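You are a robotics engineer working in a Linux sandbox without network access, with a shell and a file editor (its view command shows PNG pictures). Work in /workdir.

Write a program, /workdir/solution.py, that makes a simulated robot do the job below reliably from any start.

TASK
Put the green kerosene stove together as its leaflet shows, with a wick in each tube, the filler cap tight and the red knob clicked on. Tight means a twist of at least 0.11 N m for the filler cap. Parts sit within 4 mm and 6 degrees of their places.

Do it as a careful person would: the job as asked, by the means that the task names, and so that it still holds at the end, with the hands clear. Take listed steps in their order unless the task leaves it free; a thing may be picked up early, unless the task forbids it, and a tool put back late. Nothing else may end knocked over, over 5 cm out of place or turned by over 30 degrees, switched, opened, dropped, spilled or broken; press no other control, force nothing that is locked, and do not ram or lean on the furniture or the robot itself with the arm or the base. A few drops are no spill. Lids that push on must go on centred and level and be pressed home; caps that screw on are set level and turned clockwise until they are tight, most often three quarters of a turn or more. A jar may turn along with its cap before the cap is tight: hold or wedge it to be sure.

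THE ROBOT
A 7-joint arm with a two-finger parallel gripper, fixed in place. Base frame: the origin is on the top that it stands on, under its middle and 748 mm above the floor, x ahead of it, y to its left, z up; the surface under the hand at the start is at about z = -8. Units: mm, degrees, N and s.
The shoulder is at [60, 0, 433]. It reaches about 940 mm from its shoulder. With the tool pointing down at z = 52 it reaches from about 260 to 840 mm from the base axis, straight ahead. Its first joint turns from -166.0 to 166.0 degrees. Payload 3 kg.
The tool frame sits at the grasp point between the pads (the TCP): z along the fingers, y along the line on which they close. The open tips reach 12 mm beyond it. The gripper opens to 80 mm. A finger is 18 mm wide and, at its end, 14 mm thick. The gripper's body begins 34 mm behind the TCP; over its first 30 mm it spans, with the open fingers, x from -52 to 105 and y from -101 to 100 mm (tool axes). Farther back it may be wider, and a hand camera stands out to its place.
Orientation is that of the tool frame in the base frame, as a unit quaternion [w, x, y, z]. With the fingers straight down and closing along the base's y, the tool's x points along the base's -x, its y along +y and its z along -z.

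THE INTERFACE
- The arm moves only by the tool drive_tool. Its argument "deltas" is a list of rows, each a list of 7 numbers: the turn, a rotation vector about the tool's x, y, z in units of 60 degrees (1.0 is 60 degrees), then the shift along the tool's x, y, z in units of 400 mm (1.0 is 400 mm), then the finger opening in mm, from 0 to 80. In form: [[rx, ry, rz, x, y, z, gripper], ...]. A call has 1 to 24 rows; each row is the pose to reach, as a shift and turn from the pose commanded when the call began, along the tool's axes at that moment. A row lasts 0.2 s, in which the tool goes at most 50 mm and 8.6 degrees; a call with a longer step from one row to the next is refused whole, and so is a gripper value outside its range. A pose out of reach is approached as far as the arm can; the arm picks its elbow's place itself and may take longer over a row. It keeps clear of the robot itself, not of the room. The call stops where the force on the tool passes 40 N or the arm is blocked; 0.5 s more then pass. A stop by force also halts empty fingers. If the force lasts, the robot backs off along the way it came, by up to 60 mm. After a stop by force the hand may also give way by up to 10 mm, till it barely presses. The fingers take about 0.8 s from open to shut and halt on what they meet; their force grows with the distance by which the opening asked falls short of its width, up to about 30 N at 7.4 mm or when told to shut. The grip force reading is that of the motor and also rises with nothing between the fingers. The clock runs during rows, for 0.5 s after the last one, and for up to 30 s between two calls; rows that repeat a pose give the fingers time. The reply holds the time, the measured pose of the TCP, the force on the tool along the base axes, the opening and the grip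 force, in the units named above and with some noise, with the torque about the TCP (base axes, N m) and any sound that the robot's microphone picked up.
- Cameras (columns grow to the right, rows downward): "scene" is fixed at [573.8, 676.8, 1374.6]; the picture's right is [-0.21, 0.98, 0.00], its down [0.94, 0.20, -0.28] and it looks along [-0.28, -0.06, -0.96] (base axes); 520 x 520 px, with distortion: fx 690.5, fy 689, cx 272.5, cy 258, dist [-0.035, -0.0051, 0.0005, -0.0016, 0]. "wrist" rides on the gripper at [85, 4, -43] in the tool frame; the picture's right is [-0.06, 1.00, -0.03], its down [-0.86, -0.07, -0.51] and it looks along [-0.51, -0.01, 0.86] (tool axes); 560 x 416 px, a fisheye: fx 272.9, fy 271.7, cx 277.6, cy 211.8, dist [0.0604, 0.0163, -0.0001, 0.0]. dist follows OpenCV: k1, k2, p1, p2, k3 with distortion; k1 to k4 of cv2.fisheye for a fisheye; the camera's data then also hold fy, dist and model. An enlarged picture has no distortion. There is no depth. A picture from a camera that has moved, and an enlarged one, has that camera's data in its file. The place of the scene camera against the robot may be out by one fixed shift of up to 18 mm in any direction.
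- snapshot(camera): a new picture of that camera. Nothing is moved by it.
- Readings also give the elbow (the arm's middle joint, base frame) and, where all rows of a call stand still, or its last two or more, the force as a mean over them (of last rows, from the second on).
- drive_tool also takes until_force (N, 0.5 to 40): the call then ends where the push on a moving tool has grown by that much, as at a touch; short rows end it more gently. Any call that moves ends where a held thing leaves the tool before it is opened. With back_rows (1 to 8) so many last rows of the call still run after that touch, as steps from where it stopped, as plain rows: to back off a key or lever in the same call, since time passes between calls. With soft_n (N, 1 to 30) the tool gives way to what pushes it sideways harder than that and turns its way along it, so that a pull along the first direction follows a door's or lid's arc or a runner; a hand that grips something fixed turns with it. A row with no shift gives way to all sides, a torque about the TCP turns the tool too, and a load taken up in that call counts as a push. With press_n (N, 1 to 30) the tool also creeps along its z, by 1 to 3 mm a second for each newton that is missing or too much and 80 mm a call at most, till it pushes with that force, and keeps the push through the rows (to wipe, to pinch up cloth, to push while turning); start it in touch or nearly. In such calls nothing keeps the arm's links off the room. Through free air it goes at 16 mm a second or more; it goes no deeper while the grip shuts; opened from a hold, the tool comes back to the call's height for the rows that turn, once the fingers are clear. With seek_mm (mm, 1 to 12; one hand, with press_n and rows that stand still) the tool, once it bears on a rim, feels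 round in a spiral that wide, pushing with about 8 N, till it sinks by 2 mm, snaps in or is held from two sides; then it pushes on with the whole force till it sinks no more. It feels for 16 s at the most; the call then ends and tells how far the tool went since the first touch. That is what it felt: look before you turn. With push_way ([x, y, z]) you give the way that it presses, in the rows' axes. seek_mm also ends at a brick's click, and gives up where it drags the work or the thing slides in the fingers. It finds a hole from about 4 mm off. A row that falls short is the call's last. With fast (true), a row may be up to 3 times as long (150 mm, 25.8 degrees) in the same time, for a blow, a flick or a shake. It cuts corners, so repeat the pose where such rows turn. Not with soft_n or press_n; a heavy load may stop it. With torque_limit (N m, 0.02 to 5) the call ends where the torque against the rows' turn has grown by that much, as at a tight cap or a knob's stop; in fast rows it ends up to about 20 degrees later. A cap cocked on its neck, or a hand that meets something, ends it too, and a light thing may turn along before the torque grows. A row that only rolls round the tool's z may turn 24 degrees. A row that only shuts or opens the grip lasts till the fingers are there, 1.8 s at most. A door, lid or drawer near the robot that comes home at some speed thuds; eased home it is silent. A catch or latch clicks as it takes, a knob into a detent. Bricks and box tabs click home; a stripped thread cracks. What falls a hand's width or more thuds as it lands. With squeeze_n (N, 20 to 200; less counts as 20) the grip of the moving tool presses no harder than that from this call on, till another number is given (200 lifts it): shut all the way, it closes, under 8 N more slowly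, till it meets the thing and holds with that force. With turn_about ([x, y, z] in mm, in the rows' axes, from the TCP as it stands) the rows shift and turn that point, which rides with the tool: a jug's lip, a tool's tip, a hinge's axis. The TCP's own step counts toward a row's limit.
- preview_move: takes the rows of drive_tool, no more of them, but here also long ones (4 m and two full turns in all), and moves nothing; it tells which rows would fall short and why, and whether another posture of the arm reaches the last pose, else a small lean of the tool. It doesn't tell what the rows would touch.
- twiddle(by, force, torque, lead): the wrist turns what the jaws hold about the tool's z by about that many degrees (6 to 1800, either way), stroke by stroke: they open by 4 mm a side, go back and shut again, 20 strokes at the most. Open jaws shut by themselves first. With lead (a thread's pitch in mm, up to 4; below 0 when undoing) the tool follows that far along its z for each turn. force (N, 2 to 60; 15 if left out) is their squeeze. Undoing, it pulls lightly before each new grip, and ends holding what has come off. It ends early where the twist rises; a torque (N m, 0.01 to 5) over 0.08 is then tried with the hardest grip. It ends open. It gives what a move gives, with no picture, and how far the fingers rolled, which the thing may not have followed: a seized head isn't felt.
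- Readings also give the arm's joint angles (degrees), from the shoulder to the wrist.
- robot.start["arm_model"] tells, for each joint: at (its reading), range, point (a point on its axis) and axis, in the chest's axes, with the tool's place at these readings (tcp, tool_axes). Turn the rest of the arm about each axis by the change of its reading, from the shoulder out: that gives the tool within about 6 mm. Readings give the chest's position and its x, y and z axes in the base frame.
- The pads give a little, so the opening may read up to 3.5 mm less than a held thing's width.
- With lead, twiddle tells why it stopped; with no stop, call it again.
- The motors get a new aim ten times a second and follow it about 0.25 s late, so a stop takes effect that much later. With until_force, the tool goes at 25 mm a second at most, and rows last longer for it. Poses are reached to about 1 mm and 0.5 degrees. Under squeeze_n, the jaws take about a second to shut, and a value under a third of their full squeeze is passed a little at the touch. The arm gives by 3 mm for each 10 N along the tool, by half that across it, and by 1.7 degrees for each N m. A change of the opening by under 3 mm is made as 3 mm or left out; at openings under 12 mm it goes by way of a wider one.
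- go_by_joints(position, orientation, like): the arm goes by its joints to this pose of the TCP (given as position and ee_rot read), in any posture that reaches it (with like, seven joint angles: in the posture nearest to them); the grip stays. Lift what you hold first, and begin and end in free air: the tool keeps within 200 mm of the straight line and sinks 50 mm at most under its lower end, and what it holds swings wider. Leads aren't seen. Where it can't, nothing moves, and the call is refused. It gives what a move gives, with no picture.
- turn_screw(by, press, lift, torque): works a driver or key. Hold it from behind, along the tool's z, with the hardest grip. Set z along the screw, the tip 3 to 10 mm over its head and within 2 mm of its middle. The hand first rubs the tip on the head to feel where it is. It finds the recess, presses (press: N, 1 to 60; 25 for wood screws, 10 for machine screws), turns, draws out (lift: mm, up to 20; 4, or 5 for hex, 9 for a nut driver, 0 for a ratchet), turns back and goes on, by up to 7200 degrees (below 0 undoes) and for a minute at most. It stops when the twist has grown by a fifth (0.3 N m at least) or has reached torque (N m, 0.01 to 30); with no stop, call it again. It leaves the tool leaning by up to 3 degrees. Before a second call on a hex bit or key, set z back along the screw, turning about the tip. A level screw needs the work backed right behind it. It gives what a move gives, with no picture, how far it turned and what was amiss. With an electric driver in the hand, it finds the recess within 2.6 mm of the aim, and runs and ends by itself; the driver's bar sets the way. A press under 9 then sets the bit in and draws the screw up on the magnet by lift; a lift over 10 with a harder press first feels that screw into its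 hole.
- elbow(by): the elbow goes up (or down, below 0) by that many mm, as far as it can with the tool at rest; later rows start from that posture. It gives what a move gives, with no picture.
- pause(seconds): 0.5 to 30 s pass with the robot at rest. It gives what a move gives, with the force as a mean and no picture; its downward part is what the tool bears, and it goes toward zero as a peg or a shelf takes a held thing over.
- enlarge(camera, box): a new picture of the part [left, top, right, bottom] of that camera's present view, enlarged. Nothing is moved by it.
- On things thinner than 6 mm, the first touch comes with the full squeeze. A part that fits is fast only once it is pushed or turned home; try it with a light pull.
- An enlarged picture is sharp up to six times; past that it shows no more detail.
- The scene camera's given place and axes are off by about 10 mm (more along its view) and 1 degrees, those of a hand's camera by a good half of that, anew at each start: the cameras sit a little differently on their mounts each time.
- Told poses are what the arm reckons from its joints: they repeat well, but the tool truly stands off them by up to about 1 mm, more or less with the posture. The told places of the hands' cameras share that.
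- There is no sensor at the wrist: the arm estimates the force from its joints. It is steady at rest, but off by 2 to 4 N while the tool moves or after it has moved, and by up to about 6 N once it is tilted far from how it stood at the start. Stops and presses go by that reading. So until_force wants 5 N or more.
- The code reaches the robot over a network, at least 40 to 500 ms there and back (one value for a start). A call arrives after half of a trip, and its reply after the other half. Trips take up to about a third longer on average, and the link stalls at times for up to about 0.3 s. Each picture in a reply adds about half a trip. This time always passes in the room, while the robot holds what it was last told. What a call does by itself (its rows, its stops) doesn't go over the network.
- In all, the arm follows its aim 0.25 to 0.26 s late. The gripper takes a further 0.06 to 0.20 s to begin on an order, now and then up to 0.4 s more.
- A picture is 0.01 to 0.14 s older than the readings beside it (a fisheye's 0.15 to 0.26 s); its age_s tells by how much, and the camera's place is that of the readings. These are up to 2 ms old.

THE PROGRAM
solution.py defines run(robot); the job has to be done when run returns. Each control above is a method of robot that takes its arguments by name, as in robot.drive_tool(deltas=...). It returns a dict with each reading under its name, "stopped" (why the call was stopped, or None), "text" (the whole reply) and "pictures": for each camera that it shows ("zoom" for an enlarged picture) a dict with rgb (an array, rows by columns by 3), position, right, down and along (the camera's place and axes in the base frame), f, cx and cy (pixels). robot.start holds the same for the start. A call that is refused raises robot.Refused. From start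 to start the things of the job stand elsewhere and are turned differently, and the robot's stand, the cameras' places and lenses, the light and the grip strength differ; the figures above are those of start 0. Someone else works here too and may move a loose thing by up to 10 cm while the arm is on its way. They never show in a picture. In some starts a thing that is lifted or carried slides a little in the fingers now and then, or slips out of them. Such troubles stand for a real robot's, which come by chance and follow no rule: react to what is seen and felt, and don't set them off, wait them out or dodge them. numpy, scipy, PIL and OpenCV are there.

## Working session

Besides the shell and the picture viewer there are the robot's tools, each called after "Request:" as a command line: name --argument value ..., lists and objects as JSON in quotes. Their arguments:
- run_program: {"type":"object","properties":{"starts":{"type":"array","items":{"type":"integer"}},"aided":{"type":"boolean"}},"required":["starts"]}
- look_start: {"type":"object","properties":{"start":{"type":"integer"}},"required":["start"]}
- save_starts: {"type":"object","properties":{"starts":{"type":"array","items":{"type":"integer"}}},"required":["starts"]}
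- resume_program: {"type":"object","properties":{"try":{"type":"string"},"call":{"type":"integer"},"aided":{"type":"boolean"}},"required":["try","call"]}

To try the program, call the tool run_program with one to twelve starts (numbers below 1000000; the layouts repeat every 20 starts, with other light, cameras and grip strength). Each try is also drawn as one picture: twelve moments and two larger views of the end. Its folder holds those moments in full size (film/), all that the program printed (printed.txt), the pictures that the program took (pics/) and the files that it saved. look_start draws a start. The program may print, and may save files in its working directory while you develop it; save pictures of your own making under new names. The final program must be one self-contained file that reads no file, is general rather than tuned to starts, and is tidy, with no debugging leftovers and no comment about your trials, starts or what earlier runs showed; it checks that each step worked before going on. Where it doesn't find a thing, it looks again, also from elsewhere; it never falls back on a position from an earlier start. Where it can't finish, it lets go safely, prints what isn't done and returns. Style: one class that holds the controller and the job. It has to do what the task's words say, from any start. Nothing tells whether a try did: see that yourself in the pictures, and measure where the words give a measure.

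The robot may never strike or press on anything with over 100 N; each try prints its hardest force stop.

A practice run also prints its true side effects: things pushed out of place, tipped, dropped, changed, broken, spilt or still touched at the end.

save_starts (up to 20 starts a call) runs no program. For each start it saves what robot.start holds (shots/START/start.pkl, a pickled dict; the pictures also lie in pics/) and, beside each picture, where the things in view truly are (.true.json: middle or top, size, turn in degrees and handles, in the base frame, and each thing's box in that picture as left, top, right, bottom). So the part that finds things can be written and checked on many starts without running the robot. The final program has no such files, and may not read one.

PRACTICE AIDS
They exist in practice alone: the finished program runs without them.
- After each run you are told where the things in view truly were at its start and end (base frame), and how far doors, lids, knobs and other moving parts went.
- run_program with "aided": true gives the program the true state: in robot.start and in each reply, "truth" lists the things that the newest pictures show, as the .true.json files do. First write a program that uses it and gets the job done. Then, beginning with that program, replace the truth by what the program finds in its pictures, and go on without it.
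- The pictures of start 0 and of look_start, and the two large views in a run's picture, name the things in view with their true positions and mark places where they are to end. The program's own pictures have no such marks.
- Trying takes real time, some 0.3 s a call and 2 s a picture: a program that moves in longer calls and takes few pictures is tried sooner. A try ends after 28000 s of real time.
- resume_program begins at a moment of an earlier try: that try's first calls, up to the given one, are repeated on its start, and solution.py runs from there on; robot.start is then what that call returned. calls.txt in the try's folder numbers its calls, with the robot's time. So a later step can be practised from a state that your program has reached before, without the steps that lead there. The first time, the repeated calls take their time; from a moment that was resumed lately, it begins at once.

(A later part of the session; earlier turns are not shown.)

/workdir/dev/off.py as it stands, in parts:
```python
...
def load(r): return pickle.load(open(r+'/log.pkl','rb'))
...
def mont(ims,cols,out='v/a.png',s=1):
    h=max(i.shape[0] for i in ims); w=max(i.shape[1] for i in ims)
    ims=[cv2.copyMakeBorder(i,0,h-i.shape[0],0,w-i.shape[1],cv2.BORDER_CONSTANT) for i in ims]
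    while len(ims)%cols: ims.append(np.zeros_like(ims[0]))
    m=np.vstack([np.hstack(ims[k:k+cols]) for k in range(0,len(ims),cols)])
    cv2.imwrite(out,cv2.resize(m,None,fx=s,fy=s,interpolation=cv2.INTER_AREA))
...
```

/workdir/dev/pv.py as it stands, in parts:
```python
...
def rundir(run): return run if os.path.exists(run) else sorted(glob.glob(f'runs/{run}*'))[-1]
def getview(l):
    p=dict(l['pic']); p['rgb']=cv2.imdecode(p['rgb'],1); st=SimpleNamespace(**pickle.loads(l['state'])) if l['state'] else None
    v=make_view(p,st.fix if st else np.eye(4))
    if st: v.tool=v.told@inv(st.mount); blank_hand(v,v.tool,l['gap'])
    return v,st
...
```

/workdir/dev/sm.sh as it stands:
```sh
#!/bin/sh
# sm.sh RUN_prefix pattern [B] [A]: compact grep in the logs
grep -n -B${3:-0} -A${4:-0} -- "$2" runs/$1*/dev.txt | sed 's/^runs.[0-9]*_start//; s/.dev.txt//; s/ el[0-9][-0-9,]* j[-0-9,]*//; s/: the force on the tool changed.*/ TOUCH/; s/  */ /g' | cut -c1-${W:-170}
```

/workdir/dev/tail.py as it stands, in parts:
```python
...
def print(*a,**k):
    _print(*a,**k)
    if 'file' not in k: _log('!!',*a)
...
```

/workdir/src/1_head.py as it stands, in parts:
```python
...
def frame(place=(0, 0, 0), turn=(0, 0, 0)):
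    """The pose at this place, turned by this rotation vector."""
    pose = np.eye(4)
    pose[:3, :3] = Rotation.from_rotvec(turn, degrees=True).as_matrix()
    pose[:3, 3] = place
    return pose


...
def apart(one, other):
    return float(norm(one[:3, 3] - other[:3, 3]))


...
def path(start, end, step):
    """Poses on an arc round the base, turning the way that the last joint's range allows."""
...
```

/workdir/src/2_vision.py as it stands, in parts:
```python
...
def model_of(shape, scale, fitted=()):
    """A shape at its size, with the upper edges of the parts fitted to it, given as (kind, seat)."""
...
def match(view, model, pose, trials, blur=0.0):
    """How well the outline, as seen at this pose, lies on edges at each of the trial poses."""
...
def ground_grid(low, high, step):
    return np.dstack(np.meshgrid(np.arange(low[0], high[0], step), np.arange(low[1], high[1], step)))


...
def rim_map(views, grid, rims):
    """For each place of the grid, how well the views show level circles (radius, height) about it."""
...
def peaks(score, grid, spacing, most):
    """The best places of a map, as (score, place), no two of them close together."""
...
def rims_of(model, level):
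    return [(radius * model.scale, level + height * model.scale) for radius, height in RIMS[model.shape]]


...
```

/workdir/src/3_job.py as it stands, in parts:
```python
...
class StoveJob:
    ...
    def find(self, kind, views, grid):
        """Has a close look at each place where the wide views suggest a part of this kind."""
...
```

Request:
run_program --starts '[24,21,34,30,22,37]' --aided true

```text
start 24: the program ran to its end; ended at 931 s after 445 calls; force stops 0; side effects: none; picture: runs/018_start24/film.png
truly, at the start (base frame, mm): stove tank middle [118.0, 447.0, 48.0], turned 129.0 degrees; stove wick middle [222.0, 583.0, 24.0], turned 50.0 degrees; stove wick middle [195.0, 555.0, 24.0], turned 178.0 degrees; stove wick middle [195.0, 610.0, 24.0], turned -41.0 degrees; stove wick middle [167.0, 582.0, 24.0], turned -174.0 degrees; stove wick middle [167.0, 638.0, 24.0], turned -155.0 degrees; stove wick middle [139.0, 610.0, 24.0], turned -169.0 degrees; inner flame sleeve middle [37.0, 722.0, 33.0], turned 31.0 degrees; outer flame sleeve middle [-132.0, 699.0, 40.0], turned 107.0 degrees; flame spreader middle [421.0, 326.0, 7.0], turned 113.0 degrees; heat shield middle [288.0, 224.0, 47.0], turned 129.0 degrees; pot stand middle [-20.0, 600.0, 60.0], turned 160.0 degrees; filler cap middle [545.0, 226.0, 1.0], turned 22.0 degrees; wick knob middle [289.0, 477.0, 2.0], turned 35.0 degrees; plunger middle [348.0, 85.0, 53.0], turned -177.0 degrees; wick holder middle [181.0, 596.0, 6.0], turned 135.0 degrees
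truly, at the end (base frame, mm): stove tank middle [118.0, 448.0, 48.0], turned 129.0 degrees; stove wick middle [150.0, 452.0, 97.0], turned -163.0 degrees; stove wick middle [107.0, 418.0, 97.0], turned -22.0 degrees; stove wick middle [130.0, 478.0, 97.0], turned 145.0 degrees; stove wick middle [86.0, 443.0, 97.0], turned 133.0 degrees; stove wick middle [138.0, 422.0, 97.0], turned 170.0 degrees; inner flame sleeve middle [119.0, 447.0, 111.0], turned 80.0 degrees; outer flame sleeve middle [119.0, 448.0, 107.0], turned 77.0 degrees; flame spreader middle [119.0, 448.0, 156.0], turned 152.0 degrees; heat shield middle [118.0, 448.0, 103.0], turned -179.0 degrees; pot stand middle [119.0, 448.0, 116.0], turned 129.0 degrees; filler cap middle [181.0, 497.0, 60.0], turned 95.0 degrees; wick knob middle [43.0, 477.0, 64.0], turned 13.0 degrees; wick holder middle [180.0, 596.0, 6.0], turned 135.0 degrees; stove leaflet middle [-169.0, 401.0, 122.0], turned 131.0 degrees
red knob: it isn't where it was
The stove is put together.

start 21: the program ran to its end; ended at 1068 s after 504 calls; force stops 0; side effects: none; picture: runs/018_start21/film.png
truly, at the start (base frame, mm): stove tank middle [161.0, 479.0, 57.0], turned 52.0 degrees; stove wick middle [160.0, 705.0, 32.0], turned 44.0 degrees; stove wick middle [132.0, 673.0, 32.0], turned 178.0 degrees; stove wick middle [127.0, 733.0, 32.0], turned -177.0 degrees; stove wick middle [99.0, 700.0, 32.0], turned -159.0 degrees; stove wick middle [94.0, 760.0, 32.0], turned -47.0 degrees; stove wick middle [67.0, 727.0, 32.0], turned 28.0 degrees; inner flame sleeve middle [-26.0, 807.0, 41.0], turned -126.0 degrees; outer flame sleeve middle [-118.0, 710.0, 49.0], turned -145.0 degrees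; flame spreader middle [523.0, 295.0, 12.0], turned -131.0 degrees; heat shield middle [-5.0, 604.0, 56.0], turned 144.0 degrees; pot stand middle [312.0, 249.0, 71.0], turned 177.0 degrees; filler cap middle [441.0, 368.0, 6.0], turned 82.0 degrees; wick knob middle [247.0, 648.0, 7.0], turned -161.0 degrees; stove leaflet middle [-119.0, 430.0, 126.0], turned 138.0 degrees; wick holder middle [113.0, 716.0, 11.0], turned 140.0 degrees
truly, at the end (base frame, mm): stove tank middle [161.0, 478.0, 57.0], turned 51.0 degrees; stove wick middle [148.0, 511.0, 111.0], turned 106.0 degrees; stove wick middle [139.0, 451.0, 111.0], turned 59.0 degrees; stove wick middle [183.0, 507.0, 111.0], turned -166.0 degrees; stove wick middle [196.0, 473.0, 111.0], turned -105.0 degrees; stove wick middle [174.0, 447.0, 111.0], turned -112.0 degrees; inner flame sleeve middle [162.0, 479.0, 127.0], turned -115.0 degrees; outer flame sleeve middle [160.0, 479.0, 122.0], turned -163.0 degrees; flame spreader middle [161.0, 479.0, 175.0], turned -144.0 degrees; heat shield middle [162.0, 479.0, 117.0], turned 176.0 degrees; pot stand middle [161.0, 479.0, 132.0], turned -69.0 degrees; filler cap middle [229.0, 424.0, 71.0], turned -92.0 degrees; wick knob middle [174.0, 566.0, 75.0], turned 100.0 degrees; stove leaflet middle [-119.0, 430.0, 126.0], turned 138.0 degrees; wick holder middle [114.0, 717.0, 11.0], turned 140.0 degrees
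filler cap: it isn't where it was
spreader: it slipped out of the fingers
The stove is put together.

start 34: the program ran to its end; ended at 716 s after 325 calls; force stops 2, the hardest at 56 N; side effects: none; picture: runs/018_start34/film.png
truly, at the start (base frame, mm): stove tank middle [453.0, -123.0, 60.0], turned 70.0 degrees; stove wick middle [669.0, -14.0, 34.0], turned 99.0 degrees; stove wick middle [638.0, 16.0, 34.0], turned 87.0 degrees; stove wick middle [700.0, 17.0, 34.0], turned -6.0 degrees; stove wick middle [669.0, 47.0, 34.0], turned 118.0 degrees; stove wick middle [731.0, 48.0, 34.0], turned 46.0 degrees; stove wick middle [700.0, 78.0, 34.0], turned -47.0 degrees; inner flame sleeve middle [833.0, 134.0, 44.0], turned -53.0 degrees; outer flame sleeve middle [730.0, 191.0, 52.0], turned -71.0 degrees; flame spreader middle [381.0, -406.0, 14.0], turned 61.0 degrees; heat shield middle [576.0, 100.0, 59.0], turned -114.0 degrees; pot stand middle [244.0, -252.0, 74.0], turned 55.0 degrees; filler cap middle [291.0, -83.0, 8.0], turned 53.0 degrees; wick knob middle [436.0, -311.0, 9.0], turned -137.0 degrees; stove leaflet middle [409.0, 236.0, 123.0], turned 57.0 degrees; wick holder middle [684.0, 32.0, 13.0], turned 45.0 degrees
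truly, at the end (base frame, mm): stove tank middle [453.0, -123.0, 60.0], turned 70.0 degrees; stove wick middle [669.0, -14.0, 34.0], turned 99.0 degrees; stove wick middle [638.0, 16.0, 34.0], turned 87.0 degrees; stove wick middle [700.0, 17.0, 34.0], turned -6.0 degrees; stove wick middle [669.0, 47.0, 34.0], turned 118.0 degrees; stove wick middle [731.0, 48.0, 34.0], turned 46.0 degrees; stove wick middle [700.0, 78.0, 34.0], turned -47.0 degrees; inner flame sleeve middle [833.0, 134.0, 44.0], turned -53.0 degrees; outer flame sleeve middle [730.0, 191.0, 52.0], turned -71.0 degrees; flame spreader middle [381.0, -406.0, 14.0], turned 61.0 degrees; heat shield middle [576.0, 100.0, 59.0], turned -114.0 degrees; pot stand middle [244.0, -252.0, 74.0], turned 55.0 degrees; filler cap middle [291.0, -83.0, 8.0], turned 53.0 degrees; wick knob middle [436.0, -311.0, 9.0], turned -137.0 degrees; stove leaflet middle [409.0, 236.0, 123.0], turned 57.0 degrees; plunger middle [161.0, -419.0, 64.0], turned 92.0 degrees
filler cap: the hand met something on its way down
filler cap: the hand met something on its way down
filler cap: the hand met something on its way down
filler cap: the hand met something on its way down
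Stopped: the filler cap could not be put on. Not done: filler cap, red knob, wick, wick, wick, wick, wick, wick, inner sleeve, spreader, outer sleeve, heat shield, pot stand

start 30: the program ran to its end; ended at 899 s after 498 calls; force stops 0; side effects: none; picture: runs/018_start30/film.png
truly, at the start (base frame, mm): stove tank middle [415.0, 298.0, 49.0], turned 99.0 degrees; stove wick middle [562.0, 485.0, 25.0], turned -165.0 degrees; stove wick middle [524.0, 477.0, 25.0], turned -122.0 degrees; stove wick middle [554.0, 523.0, 25.0], turned 91.0 degrees; stove wick middle [516.0, 515.0, 25.0], turned 4.0 degrees; stove wick middle [547.0, 561.0, 25.0], turned -168.0 degrees; stove wick middle [509.0, 553.0, 25.0], turned -88.0 degrees; inner flame sleeve middle [501.0, 633.0, 34.0], turned 25.0 degrees; outer flame sleeve middle [303.0, 662.0, 41.0], turned 31.0 degrees; flame spreader middle [536.0, -49.0, 8.0], turned -42.0 degrees; heat shield middle [335.0, 24.0, 48.0], turned 9.0 degrees; pot stand middle [364.0, 508.0, 61.0], turned 94.0 degrees; filler cap middle [556.0, 129.0, 2.0], turned 19.0 degrees; wick knob middle [558.0, 177.0, 3.0], turned -103.0 degrees; plunger middle [339.0, -121.0, 55.0], turned 98.0 degrees
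truly, at the end (base frame, mm): stove tank middle [415.0, 300.0, 49.0], turned 100.0 degrees; stove wick middle [410.0, 332.0, 98.0], turned 165.0 degrees; stove wick middle [421.0, 269.0, 98.0], turned -142.0 degrees; stove wick middle [386.0, 310.0, 98.0], turned 21.0 degrees; stove wick middle [446.0, 289.0, 98.0], turned -86.0 degrees; inner flame sleeve middle [415.0, 300.0, 112.0], turned -55.0 degrees; outer flame sleeve middle [415.0, 301.0, 108.0], turned -43.0 degrees; flame spreader middle [414.0, 300.0, 156.0], turned 10.0 degrees; heat shield middle [416.0, 299.0, 104.0], turned 5.0 degrees; pot stand middle [290.0, 476.0, 61.0], turned 128.0 degrees; filler cap middle [494.0, 314.0, 61.0], turned 17.0 degrees; wick knob middle [364.0, 362.0, 65.0], turned -92.0 degrees; stove leaflet middle [114.0, 416.0, 125.0], turned 94.0 degrees
pot stand: it slipped out of the fingers
pot stand: it was not found
pot stand: it was not found
pot stand: it was not found
Stopped: the pot stand could not be put on. Not done: pot stand

start 22: the program ran to its end; ended at 1088 s after 509 calls; force stops 0; side effects: none; picture: runs/018_start22/film.png
truly, at the start (base frame, mm): stove tank middle [86.0, 523.0, 55.0], turned 135.0 degrees; stove wick middle [80.0, 747.0, 30.0], turned 105.0 degrees; stove wick middle [52.0, 716.0, 30.0], turned 22.0 degrees; stove wick middle [49.0, 776.0, 30.0], turned 102.0 degrees; stove wick middle [21.0, 745.0, 30.0], turned 65.0 degrees; stove wick middle [19.0, 805.0, 30.0], turned -147.0 degrees; stove wick middle [-10.0, 774.0, 30.0], turned -26.0 degrees; inner flame sleeve middle [-130.0, 790.0, 39.0], turned -99.0 degrees; outer flame sleeve middle [-233.0, 744.0, 47.0], turned -140.0 degrees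; flame spreader middle [404.0, 331.0, 11.0], turned 177.0 degrees; heat shield middle [-129.0, 613.0, 55.0], turned -52.0 degrees; pot stand middle [196.0, 247.0, 69.0], turned 161.0 degrees; filler cap middle [242.0, 474.0, 5.0], turned -92.0 degrees; wick knob middle [365.0, 456.0, 6.0], turned -44.0 degrees; stove leaflet middle [-233.0, 445.0, 129.0], turned 135.0 degrees
truly, at the end (base frame, mm): stove tank middle [86.0, 523.0, 55.0], turned 134.0 degrees; stove wick middle [54.0, 515.0, 108.0], turned 120.0 degrees; stove wick middle [77.0, 490.0, 108.0], turned 16.0 degrees; stove wick middle [111.0, 499.0, 108.0], turned 116.0 degrees; stove wick middle [62.0, 548.0, 108.0], turned 49.0 degrees; stove wick middle [96.0, 557.0, 108.0], turned -103.0 degrees; stove wick middle [120.0, 532.0, 108.0], turned -122.0 degrees; inner flame sleeve middle [-130.0, 790.0, 39.0], turned -99.0 degrees; outer flame sleeve middle [-233.0, 744.0, 47.0], turned -140.0 degrees; flame spreader middle [404.0, 331.0, 11.0], turned 177.0 degrees; heat shield middle [-129.0, 613.0, 55.0], turned -52.0 degrees; pot stand middle [196.0, 247.0, 69.0], turned 161.0 degrees; filler cap middle [148.0, 583.0, 68.0], turned 167.0 degrees; wick knob middle [3.0, 547.0, 72.0], turned 10.0 degrees; barrel lid middle [353.0, 237.0, 6.0], turned 100.0 degrees; cross handle middle [482.0, 265.0, 11.0], turned 89.0 degrees
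inner sleeve: it was not found
inner sleeve: it was not found
inner sleeve: it was not found
inner sleeve: the hand was stopped on its way
Stopped: the inner sleeve could not be put on. Not done: inner sleeve, spreader, outer sleeve, heat shield, pot stand

start 37: the program ran to its end; ended at 929 s after 453 calls; force stops 0; side effects: none; picture: runs/018_start37/film.png
truly, at the start (base frame, mm): stove tank middle [530.0, 327.0, 49.0], turned 110.0 degrees; stove wick middle [617.0, 548.0, 23.0], turned -90.0 degrees; stove wick middle [576.0, 538.0, 23.0], turned 55.0 degrees; stove wick middle [607.0, 589.0, 23.0], turned 157.0 degrees; stove wick middle [566.0, 579.0, 23.0], turned -74.0 degrees; stove wick middle [597.0, 630.0, 23.0], turned -26.0 degrees; stove wick middle [556.0, 620.0, 23.0], turned 71.0 degrees; inner flame sleeve middle [474.0, 666.0, 33.0], turned -105.0 degrees; outer flame sleeve middle [385.0, 669.0, 40.0], turned 70.0 degrees; flame spreader middle [635.0, 48.0, 4.0], turned -155.0 degrees; heat shield middle [469.0, 517.0, 48.0], turned 95.0 degrees; pot stand middle [398.0, 47.0, 62.0], turned -71.0 degrees; filler cap middle [597.0, 132.0, -2.0], turned -87.0 degrees; wick knob middle [670.0, 348.0, -1.0], turned -124.0 degrees; stove leaflet middle [240.0, 454.0, 121.0], turned 96.0 degrees
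truly, at the end (base frame, mm): stove tank middle [530.0, 328.0, 49.0], turned 111.0 degrees; stove wick middle [508.0, 302.0, 102.0], turned 15.0 degrees; stove wick middle [495.0, 334.0, 102.0], turned 8.0 degrees; stove wick middle [564.0, 322.0, 102.0], turned -164.0 degrees; stove wick middle [542.0, 295.0, 102.0], turned 115.0 degrees; stove wick middle [552.0, 355.0, 102.0], turned 11.0 degrees; inner flame sleeve middle [530.0, 327.0, 117.0], turned 135.0 degrees; outer flame sleeve middle [529.0, 327.0, 113.0], turned 50.0 degrees; flame spreader middle [530.0, 328.0, 165.0], turned -124.0 degrees; heat shield middle [529.0, 328.0, 108.0], turned 73.0 degrees; pot stand middle [530.0, 328.0, 122.0], turned -10.0 degrees; filler cap middle [611.0, 358.0, 62.0], turned 169.0 degrees; stove leaflet middle [240.0, 454.0, 121.0], turned 96.0 degrees
pot stand: it isn't where it was
The stove is put together.
```

```bash
cd /workdir && W=250 dev/sm.sh 018_start34 "met something" 5 | head -26; grep "plan_grip" runs/018_start34/dev.txt; echo; dev/sm.sh 018_start30 slipped 4; grep "survey stand" runs/018_start30/dev.txt | awk '$4>0.4' | cut -c1-130 | head; echo; dev/sm.sh 018_start21 slipped 2;  grep "survey inner" runs/018_start22/dev.txt | awk '$4>0.4' | cut -c1-130 | head -5; W=300 dev/sm.sh 018_start22 "stopped on its" 3; dev/sm.sh 018 "isn't where" 1
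```

```text
80- #32 confirm<pick cap 0.95 [290.7 -82.9 -0.1] tilt 0.0 err [-0.3 0.1 0.2] tilt 0 
81-74 t164 follow<feel<lower [290.9 -82.9 60.5] h30 F [ 0.5 -0.3 0.5] Mz 0.05 g 46.0 0.0
82- #33 confirm<pick cap 0.84 [290.7 -83.7 -0.1] tilt 0.0 err [-0.3 -0.7 0.2] tilt 0 
83-76 t166 follow<feel<lower [291.3 -83.5 35.3] h30 F [0.9 0.8 0.8] Mz 0.03 g 46.0 0.0 stopped in row 5 TOUCH
84-77 t167 follow<feel<lower [291.7 -83.8 35.1] h30 F [0.8 0.6 0.1] Mz -0.12 g 46.0 0.1 stopped in row 2 TOUCH
85:!! filler cap: the hand met something on its way down
--
155- #59 confirm<pick cap 0.97 [291. -82.8 -0.1] tilt 0.0 err [0. 0.2 0.2] tilt 0 
156-138 t301 follow<feel<lower [290.7 -83.4 59.9] h30 F [ 1.3 -0.1 0. ] Mz -0.02 g 46.0 0.1
157- #60 confirm<pick cap 0.87 [290.8 -83.3 -0.1] tilt 0.0 err [-0.2 -0.3 0.2] tilt 0 
158-140 t304 follow<feel<lower [291.5 -83.6 35.4] h30 F [ 0.4 0.3 -0.6] Mz 0.11 g 46.0 0.1 stopped in row 4: the force on the tool passed its limit at 
159-141 t305 follow<feel<lower [291.8 -83.5 35.3] h30 F [0.9 0.7 1.2] Mz 0.14 g 46.0 0.1 stopped in row 2 TOUCH
160:!! filler cap: the hand met something on its way down
--
248- #94 confirm<pick cap 0.95 [291.1 -83.2 -0.1] tilt 0.0 err [ 0.1 -0.2 0.2] tilt 0 
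249-224 t497 follow<feel<lower [291.1 -83.2 60.2] h20 F [ 0.1 0. -0.4] Mz 0.25 g 46.0 0.1
250- #95 confirm<pick cap 0.82 [290.6 -83.4 -0.1] tilt 0.0 err [-0.4 -0.4 0.2] tilt 0 
251-226 t500 follow<feel<lower [291.4 -82.9 39.4] h20 F [ 0.9 -1. -2.1] Mz -0.17 g 46.0 0.0 stopped in row 4 TOUCH
252-227 t501 follow<feel<lower [291.8 -82.9 39. ] h20 F [ 1.6 0.2 -1.3] Mz -0.07 g 46.0 0.1 stopped in row 3 TOUCH
253:!! filler cap: the hand met something on its way down
--
362- #132 confirm<pick cap 0.97 [290.8 -82.8 -0.1] tilt 0.0 err [-0.2 0.2 0.2] tilt 0 
363-318 t706 follow<feel<lower [290.9 -83.2 60.3] h20 F [ 1.3 0.4 -1.5] Mz 0.15 g 46.0 0.1
364- #133 confirm<pick cap 0.84 [290.7 -83.4 -0.1] tilt 0.0 err [-0.3 -0.4 0.2] tilt 0 
365-320 t708 follow<feel<lower [291.8 -83.4 39.4] h20 F [0.5 0.9 0.3] Mz 0.18 g 46.0 0.1 stopped in row 4: the force on the tool passed its limit at 
366-321 t709 follow<feel<lower [292. -83.5 39.3] h20 F [0.4 0.4 0.9] Mz 0.21 g 46.0 0.1 stopped in row 3 TOUCH
  > plan_grip cap cost 71.2 turn 5 tilt 22
  > plan_grip cap cost 81.2 turn 5 tilt 22
  > plan_grip cap cost 85.6 turn -5 tilt 22
  > plan_grip cap cost 91.5 turn -5 tilt 22

486-364 t721 grip<pick [443.9 513.5 115. ] h93 F [-1.5 0.6 1. ] Mz 0.11 g 19.2 38.0
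487-365 t723 follow<rise<pick [444.6 513.8 145.5] h93 F [-1.1 -1.1 -2.4] Mz 0.12 g 19.2 37.7
488- > plan_turn cost 2.5
489-366 t724 follow<fly<place [455. 485.2 261.7] h94 F [-1.2 0.3 0.3] Mz 0.14 g 0.0 29.6 stopped in row 6: the held thing left the tool; the commanded pose is now the mea
490:!! pot stand: it slipped out of the fingers
   #22 find<survey stand 0.79 [363.7 508.3  -6.6] tilt 0.0 yaw 93.7 err [-0.3  0.3 -1.1] tilt 0 yaw -0.3 

498-379 t823 grip<pick [523. 295. 24.6] h60 F [-1. 1.2 2.3] Mz -0.09 g 13.9 37.9
499-380 t824 follow<rise<pick [523.1 295. 54.6] h60 F [-0.4 1.9 0.1] Mz -0.08 g 0.0 26.8 stopped in row 4: the held thing left the tool; the commanded pose is now the mea
500:!! spreader: it slipped out of the fingers
   #23 find<survey inner 0.46 [373.   89.6  -3. ] tilt 0.0  err [ 503.  -700.4    0.5] tilt 0 
   #23 find<survey inner 0.42 [367.8  68.2  -3. ] tilt 0.0  err [ 497.8 -721.8    0.5] tilt 0 
   #24 find<survey inner 0.46 [370.9  91.5  -3. ] tilt 0.0  err [ 500.9 -698.5    0.5] tilt 0 
   #26 find<survey inner 0.42 [-92.8 369.7  -3. ] tilt 0.0  err [  37.2 -420.3    0.5] tilt 0 
   #27 find<survey inner 0.49 [-266.7  576.6   -3. ] tilt 0.0  err [-136.7 -213.4    0.5] tilt 0 
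583-497 t1070 follow<fly<withdraw [404.3 303.1 230.9] h94 F [-0.6 2.6 -2.4] Mz -0.12 g 17.8 0.0
584-498 t1074 follow<fly<inspect [255.9 454.4 159.2] h116 F [-0.6 1.7 -2.4] Mz -0.09 g 17.8 0.1 out of reach, approached as far as the arm can: row 14 (row 14: joint 1, 2 at its end (1 is at the shoulder); short by 16.0 mm and 2.0 degrees)
585-499 t1075 follow<fly<inspect [255.8 454.4 159.2] h116 F [-0.5 1.7 -2.5] Mz -0.09 g 17.8 0.0 out of reach, approached as far as the arm can: row 2 (row 2: joint 1, 2 at its end (1 is at the shoulder); short by 16.0 mm and 2.0 degrees)
586:!! inner sleeve: the hand was stopped on its way
21-87- #32 confirm<pick cap 0.24 [440.6 368.1 -1.6] tilt 0.0 err [-11.4 -98.9 0.5] tilt 0 
21:88:!! filler cap: it isn't where it was
--
24-168- #39 confirm<pick knob 0.38 [287.8 477.1 -5.9] tilt 0.0 err [49.8 45.1 0.4] tilt 0 
24:169:!! red knob: it isn't where it was
--
37-515- #92 confirm<pick stand 0.31 [397.3 46.4 -9.9] tilt 0.0 yaw 48.4 err [24.3 70.4 -0. ] tilt 0 yaw -3.6 
37:516:!! pot stand: it isn't where it was
```

View /workdir/runs/018_start24/film.png

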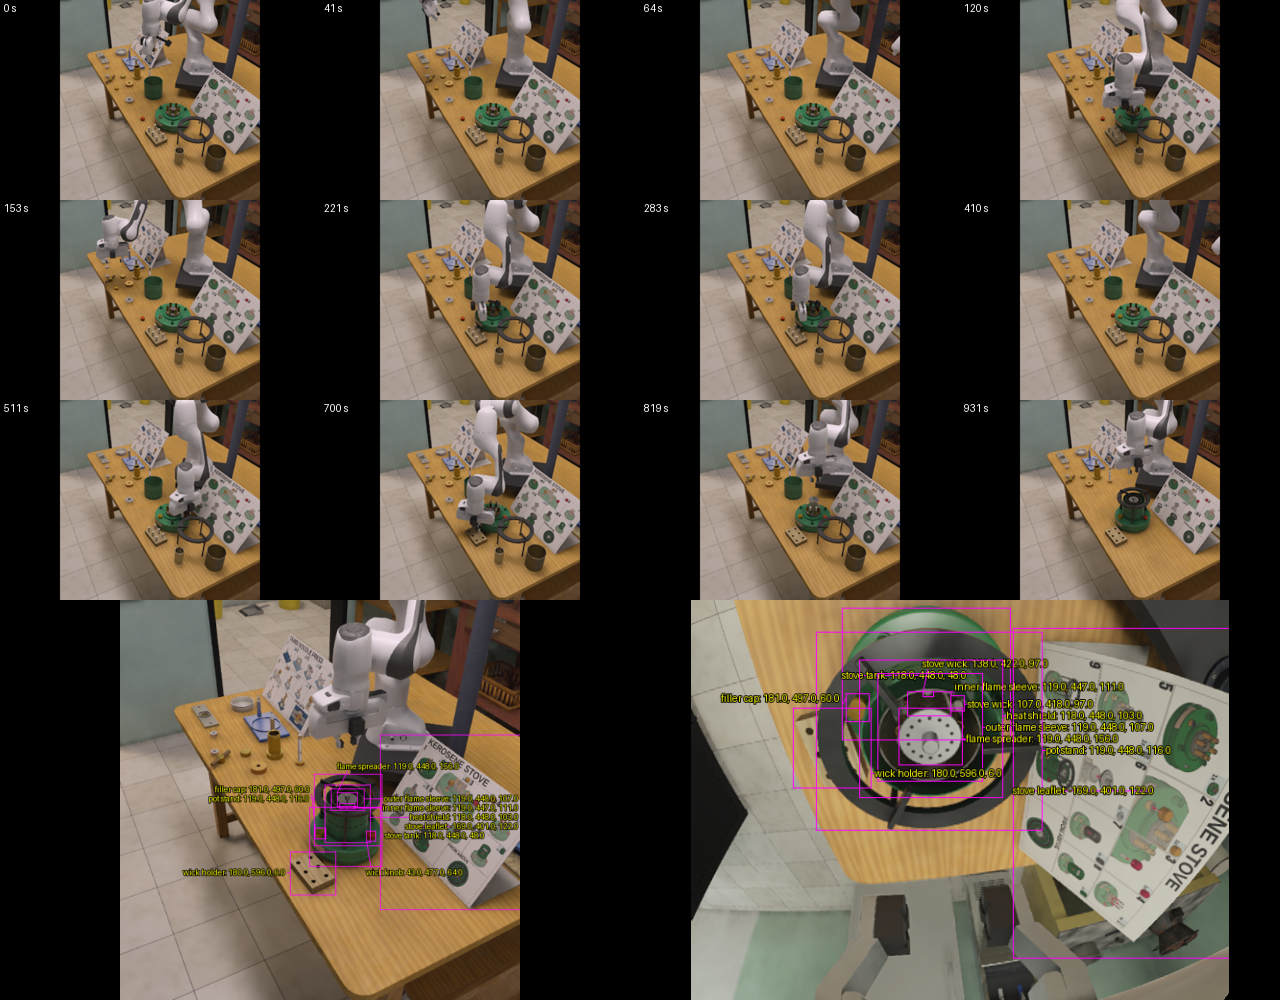

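```bash
cd /workdir
cat > dev/t_s.py <<'E'
from pv import *
def surveys(run):
    L=load(rundir(run))['pics']; out=[]; cur=[]
    for l in L+[dict(who='')]:
        if l['who'].startswith('overview<survey'): cur.append(l)
        elif cur: out.append(cur); cur=[]
    return out
if __name__=='__main__':
  ims=[]
  for run,n,kind,true in (('018_start22',0,'inner',(-130,790)),('018_start30',1,'stand',(290,476))):
    S=surveys(run)[n]; views=[getview(l)[0] for l in S]; st=getview(S[0])[1]
    grid=ground_grid(st.tank[:2,3]-640,st.tank[:2,3]+640,2.0); m=model_of(kind,st.scale)
    sc=rim_map(views,grid,rims_of(m,st.table))
    for s,p in peaks(sc,grid,15,6):
        pose=frame(np.r_[p,st.table]); near=sorted(views,key=lambda v:apart(v.pose,pose))[:4]
        print(kind,round(s,2),p,np.array([match(v,m,pose,[pose])[0] for v in near]))
    print('true',sc[norm(grid-true,axis=2)<6].max())
    pose=frame(np.r_[true,st.table]); v=min(views,key=lambda v:apart(v.pose,pose)); ims.append(cv2.resize(v.lens['rgb'][...,::-1],None,fx=1.3,fy=1.3))
  mont(ims,2)
E
python dev/t_s.py; grep -o " j[-0-9]*,[-0-9]*,[-0-9]*" runs/018_start22/dev.txt | tail -75 | awk 'NR%3==0' | tr -d '\n'; echo;  grep -B1 "survey inner" runs/018_start22/dev.txt | head -6 | cut -c1-170;  grep -B1 "survey stand" runs/018_start30/dev.txt | sed -n 5,11p | cut -c1-170
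```

```text
inner 0.77 [-130.34  790.23] [0.79 0.87 0.88 0.88]
inner 0.53 [ 387.66 -105.77] [0.23 0.3  0.28 0.14]
inner 0.49 [369.66  94.23] [0.6  0.53 0.55 0.58]
inner 0.48 [-54.34  34.23] [0.13 0.05 0.17 0.  ]
inner 0.46 [-554.34  -95.77] [0.21 0.27 0.08 0.21]
inner 0.44 [-554.34  458.23] [0.28 0.17 0.23 0.1 ]
true 0.7712282
stand 0.4 [423.06 306.97] [0.27 0.37 0.31 0.36]
stand 0.39 [157.06 -21.03] [0.19 0.12 0.19 0.14]
stand 0.38 [151.06  12.97] [0.18 0.17 0.13 0.05]
stand 0.38 [409.06 316.97] [0.35 0.33 0.27 0.31]
stand 0.37 [155.06  -3.03] [0.12 0.17 0.07 0.12]
stand 0.37 [411.06 292.97] [0.25 0.29 0.25 0.31]
true 0.2574911
 j28,37,22 j36,10,36 j70,41,43 j66,17,64 j108,61,83 j90,46,92 j2,51,87 j-92,27,143 j-61,-36,163 j-61,-36,163 j-61,-36,163 j-68,-36,70 j-21,22,36 j90,73,48 j105,80,20 j42,20,5 j25,-5,-12 j157,-19,-44 j154,15,-161 j149,-32,-114 j153,-17,-115 j164,-99,-92 j164,-99,-92 j164,-99,-89 j164,-96,-89
60 t125 follow<fly<inspect  [364.7  82.  259.2] h77 F [-0.6  0.  -0.7] Mz 0.02 g 80.0 0.0 el709,170 j-36,-37,63,-97
   #23 find<survey inner 0.46 [373.   89.6  -3. ] tilt 0.0  err [ 503.  -700.4    0.5] tilt 0 
   #23 find<survey inner 0.42 [367.8  68.2  -3. ] tilt 0.0  err [ 497.8 -721.8    0.5] tilt 0 
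--
63 t130 follow<fly<inspect  [356.2  92.1 238.9] h18 F [-2.2 -0.7 -0.7] Mz 0.0 g 80.0 0.0 el752,70 j-14,-20,39,-19
   #24 find<survey inner 0.46 [370.9  91.5  -3. ] tilt 0.0  err [ 500.9 -698.5    0.5] tilt 0 
```

View /workdir/v/a.png

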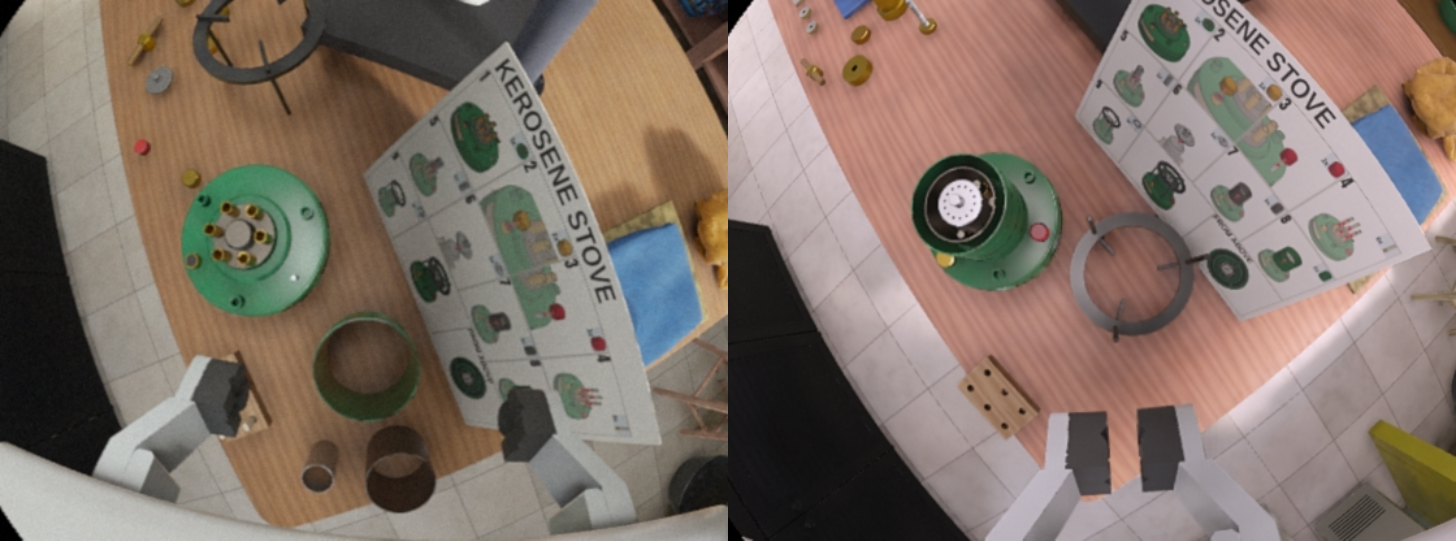

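```bash
cd /workdir && for r in runs/018_start*; do echo $r $(grep "grip<pick" $r/dev.txt | grep -o " g [0-9. ]*" | awk '{printf "%s/%s ",$2,$3}'); done; python - <<'E'
import re,glob,numpy as np
for r in sorted(glob.glob('/workdir/runs/018_*')):
    out=[];seen=set()
    for l in open(r+'/dev.txt'):
        m=re.match(r'\s+#(\d+) track_load<line_up (?:held )?(\w+) ([\d.]+) .*err \[(.*?)\] tilt (\d+) slide \[(.*?)\] \[(.*?)\]',l)
        if m and m[1] not in seen:
            seen.add(m[1]); s=np.array(m[6].split(),float); t=np.array(m[7].split(),float); e=np.array(m[4].split(),float)
            if abs(s).max()>1.2 or abs(t).max()>1.2 or float(m[3])<.6 or abs(e).max()>1.8: out.append(l.strip()[:160].replace('track_load<line_up','')[:22]+l[l.find('tilt'):].strip())
    print(r[-7:],len(seen)); print('\n'.join(out))
E
grep -h " place  \|seek" runs/018_*/dev.txt | grep -o "Mz.*" | cut -d' ' -f4,8- | cut -c1-150 | head; for k in cap knob wick inner spreader outer shield stand; do echo $k $(grep -h "locate[<a-z]* $k" runs/018_*/dev.txt | awk 'NR%2{print $4}' | sort -n | head -8); done; echo tank $(grep -h "track_tank" runs/018_*/dev.txt | awk '{print $4}' | sort -n | head -12);  echo confirm $(grep -h "confirm" runs/018_*/dev.txt | sed 's/stored //' | awk '{print $4 $3}' | sort -n | head -12)
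```

```text
runs/018_start21 28.9/38.5 26.5/37.7 9.9/37.4 9.9/37.5 9.9/38.1 9.9/38.1 9.9/38.5 9.9/37.7 46.2/38.1 13.9/37.9 13.9/37.8 3.1/37.6 2.4/38.4 20.7/37.9
runs/018_start22 29.0/27.6 25.9/28.6 9.9/27.9 9.9/28.3 9.9/28.6 9.8/27.3 9.9/27.8 9.8/27.5
runs/018_start24 26.8/28.9 24.1/28.5 9.1/28.9 9.1/28.4 9.1/29.0 8.8/28.8 9.1/28.9 9.1/28.5 42.6/29.1 13.0/29.5 1.0/29.3 2.3/28.8 19.2/29.2
runs/018_start30 26.4/38.6 23.1/37.8 8.8/38.0 8.8/37.5 9.0/37.7 8.7/37.9 8.8/38.1 8.8/38.3 41.1/38.1 12.8/37.9 2.6/37.0 1.4/38.2 19.2/38.0
runs/018_start34
runs/018_start37 28.8/26.5 26.0/26.3 9.9/26.0 9.9/26.3 9.9/26.5 9.9/25.7 9.9/26.1 9.9/25.8 46.5/25.9 13.9/26.1 0.9/25.6 2.2/25.9 20.8/26.1
start21 12

start22 4
#35  cap 0.95 [147.  5tilt 0.2  err [-0.9  0.8 -0.6] tilt 0 slide [-1.2  0.1  3.6] [-0.3  0.1  0. ]
start24 12
#34  cap 0.96 [182.3 4tilt 0.4  err [ 0.3  0.5 -0.8] tilt 0 slide [-1.5  0.1  1. ] [ 0.1 -0.4 -0. ]
start30 12
#89  shield 0.81 [419.tilt 0.7  err [-0.7  0.8 -1.6] tilt 1 slide [-1.5  0.   0.1] [ 0.7 -0.3  1.1]
start34 0

start37 12

9.9 the tool went since the first touch: [-0.2, -0.2, -30.1] stopped in row 3: it sank and bears again, or is held from two sides; the commanded pose 
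9.9 the tool went since the first touch: [-0.1, -0.2, -30.2] stopped in row 3: it sank and bears again, or is held from two sides; the commanded pose 
9.9 the tool went since the first touch: [-1.1, -0.6, -30.1] stopped in row 3: it sank and bears again, or is held from two sides; the commanded pose 
9.9 the tool went since the first touch: [-0.5, -0.5, -30.1] stopped in row 3: it sank and bears again, or is held from two sides; the commanded pose 
cap 0.31 0.34 0.34 0.35 0.41 0.83 0.84 0.85
knob 0.19 0.86 0.90 0.90 0.94 0.95 0.96 0.97
wick 0.78 0.86 0.87 0.87 0.89 0.89 0.90 0.90
inner 0.40 0.44 0.95 0.96 0.96 0.96
spreader 0.37 0.89 0.91 0.95 0.95
outer 0.98 0.99 0.99 1.00
shield 0.52 0.70 0.72 0.95
stand 0.24 0.24 0.26 0.27 0.78 0.82 0.86
tank 0.46 0.52 0.53 0.58 0.59 0.62 0.63 0.63 0.63 0.65 0.65 0.65
confirm 0.24cap 0.31stand 0.38knob 0.80outer 0.80wick 0.82cap 0.82stand 0.82wick 0.83stand 0.83wick 0.84cap 0.84cap
```

```bash
cd /workdir && grep "survey \(inner\|outer\|shield\) 0.[7-9]\|survey \(inner\|outer\|shield\) 1\|track_load<line_up \(inner\|outer\|shield\|stand\)" runs/018_start24/dev.txt | cut -d' ' -f4,6 | uniq | tr '\n' ' '; python - <<'E'
import sys; sys.path.insert(0,'/workdir/dev')
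from pv import *
L=load(rundir('018_start24'))['pics']; ims=[]
for kind in ('inner','outer','shield'):
    l=[l for l in L if 'find' in l['who'] and any(f[0].shape==kind and f[2]>.75 for f in l['fits'])][0]
    ims.append(cv2.imdecode(l['pic']['rgb'],1)[70:486,:,::-1])
for kind in ('inner','outer','shield'):
    l=[l for l in L if 'line_up' in l['who'] and any(f[0].shape==kind for f in l['fits'])][0]
    ims.append(cv2.imdecode(l['pic']['rgb'],1)[...,::-1])
mont([np.uint8(255*(i/255)**.7) for i in ims],3,s=.9)
E
```

```text
#23 shield #24 outer #25 inner #56 shield #57 outer #58 inner #102 inner #103 inner #112 outer #113 outer #117 shield #118 shield #122 stand #123 stand 
```

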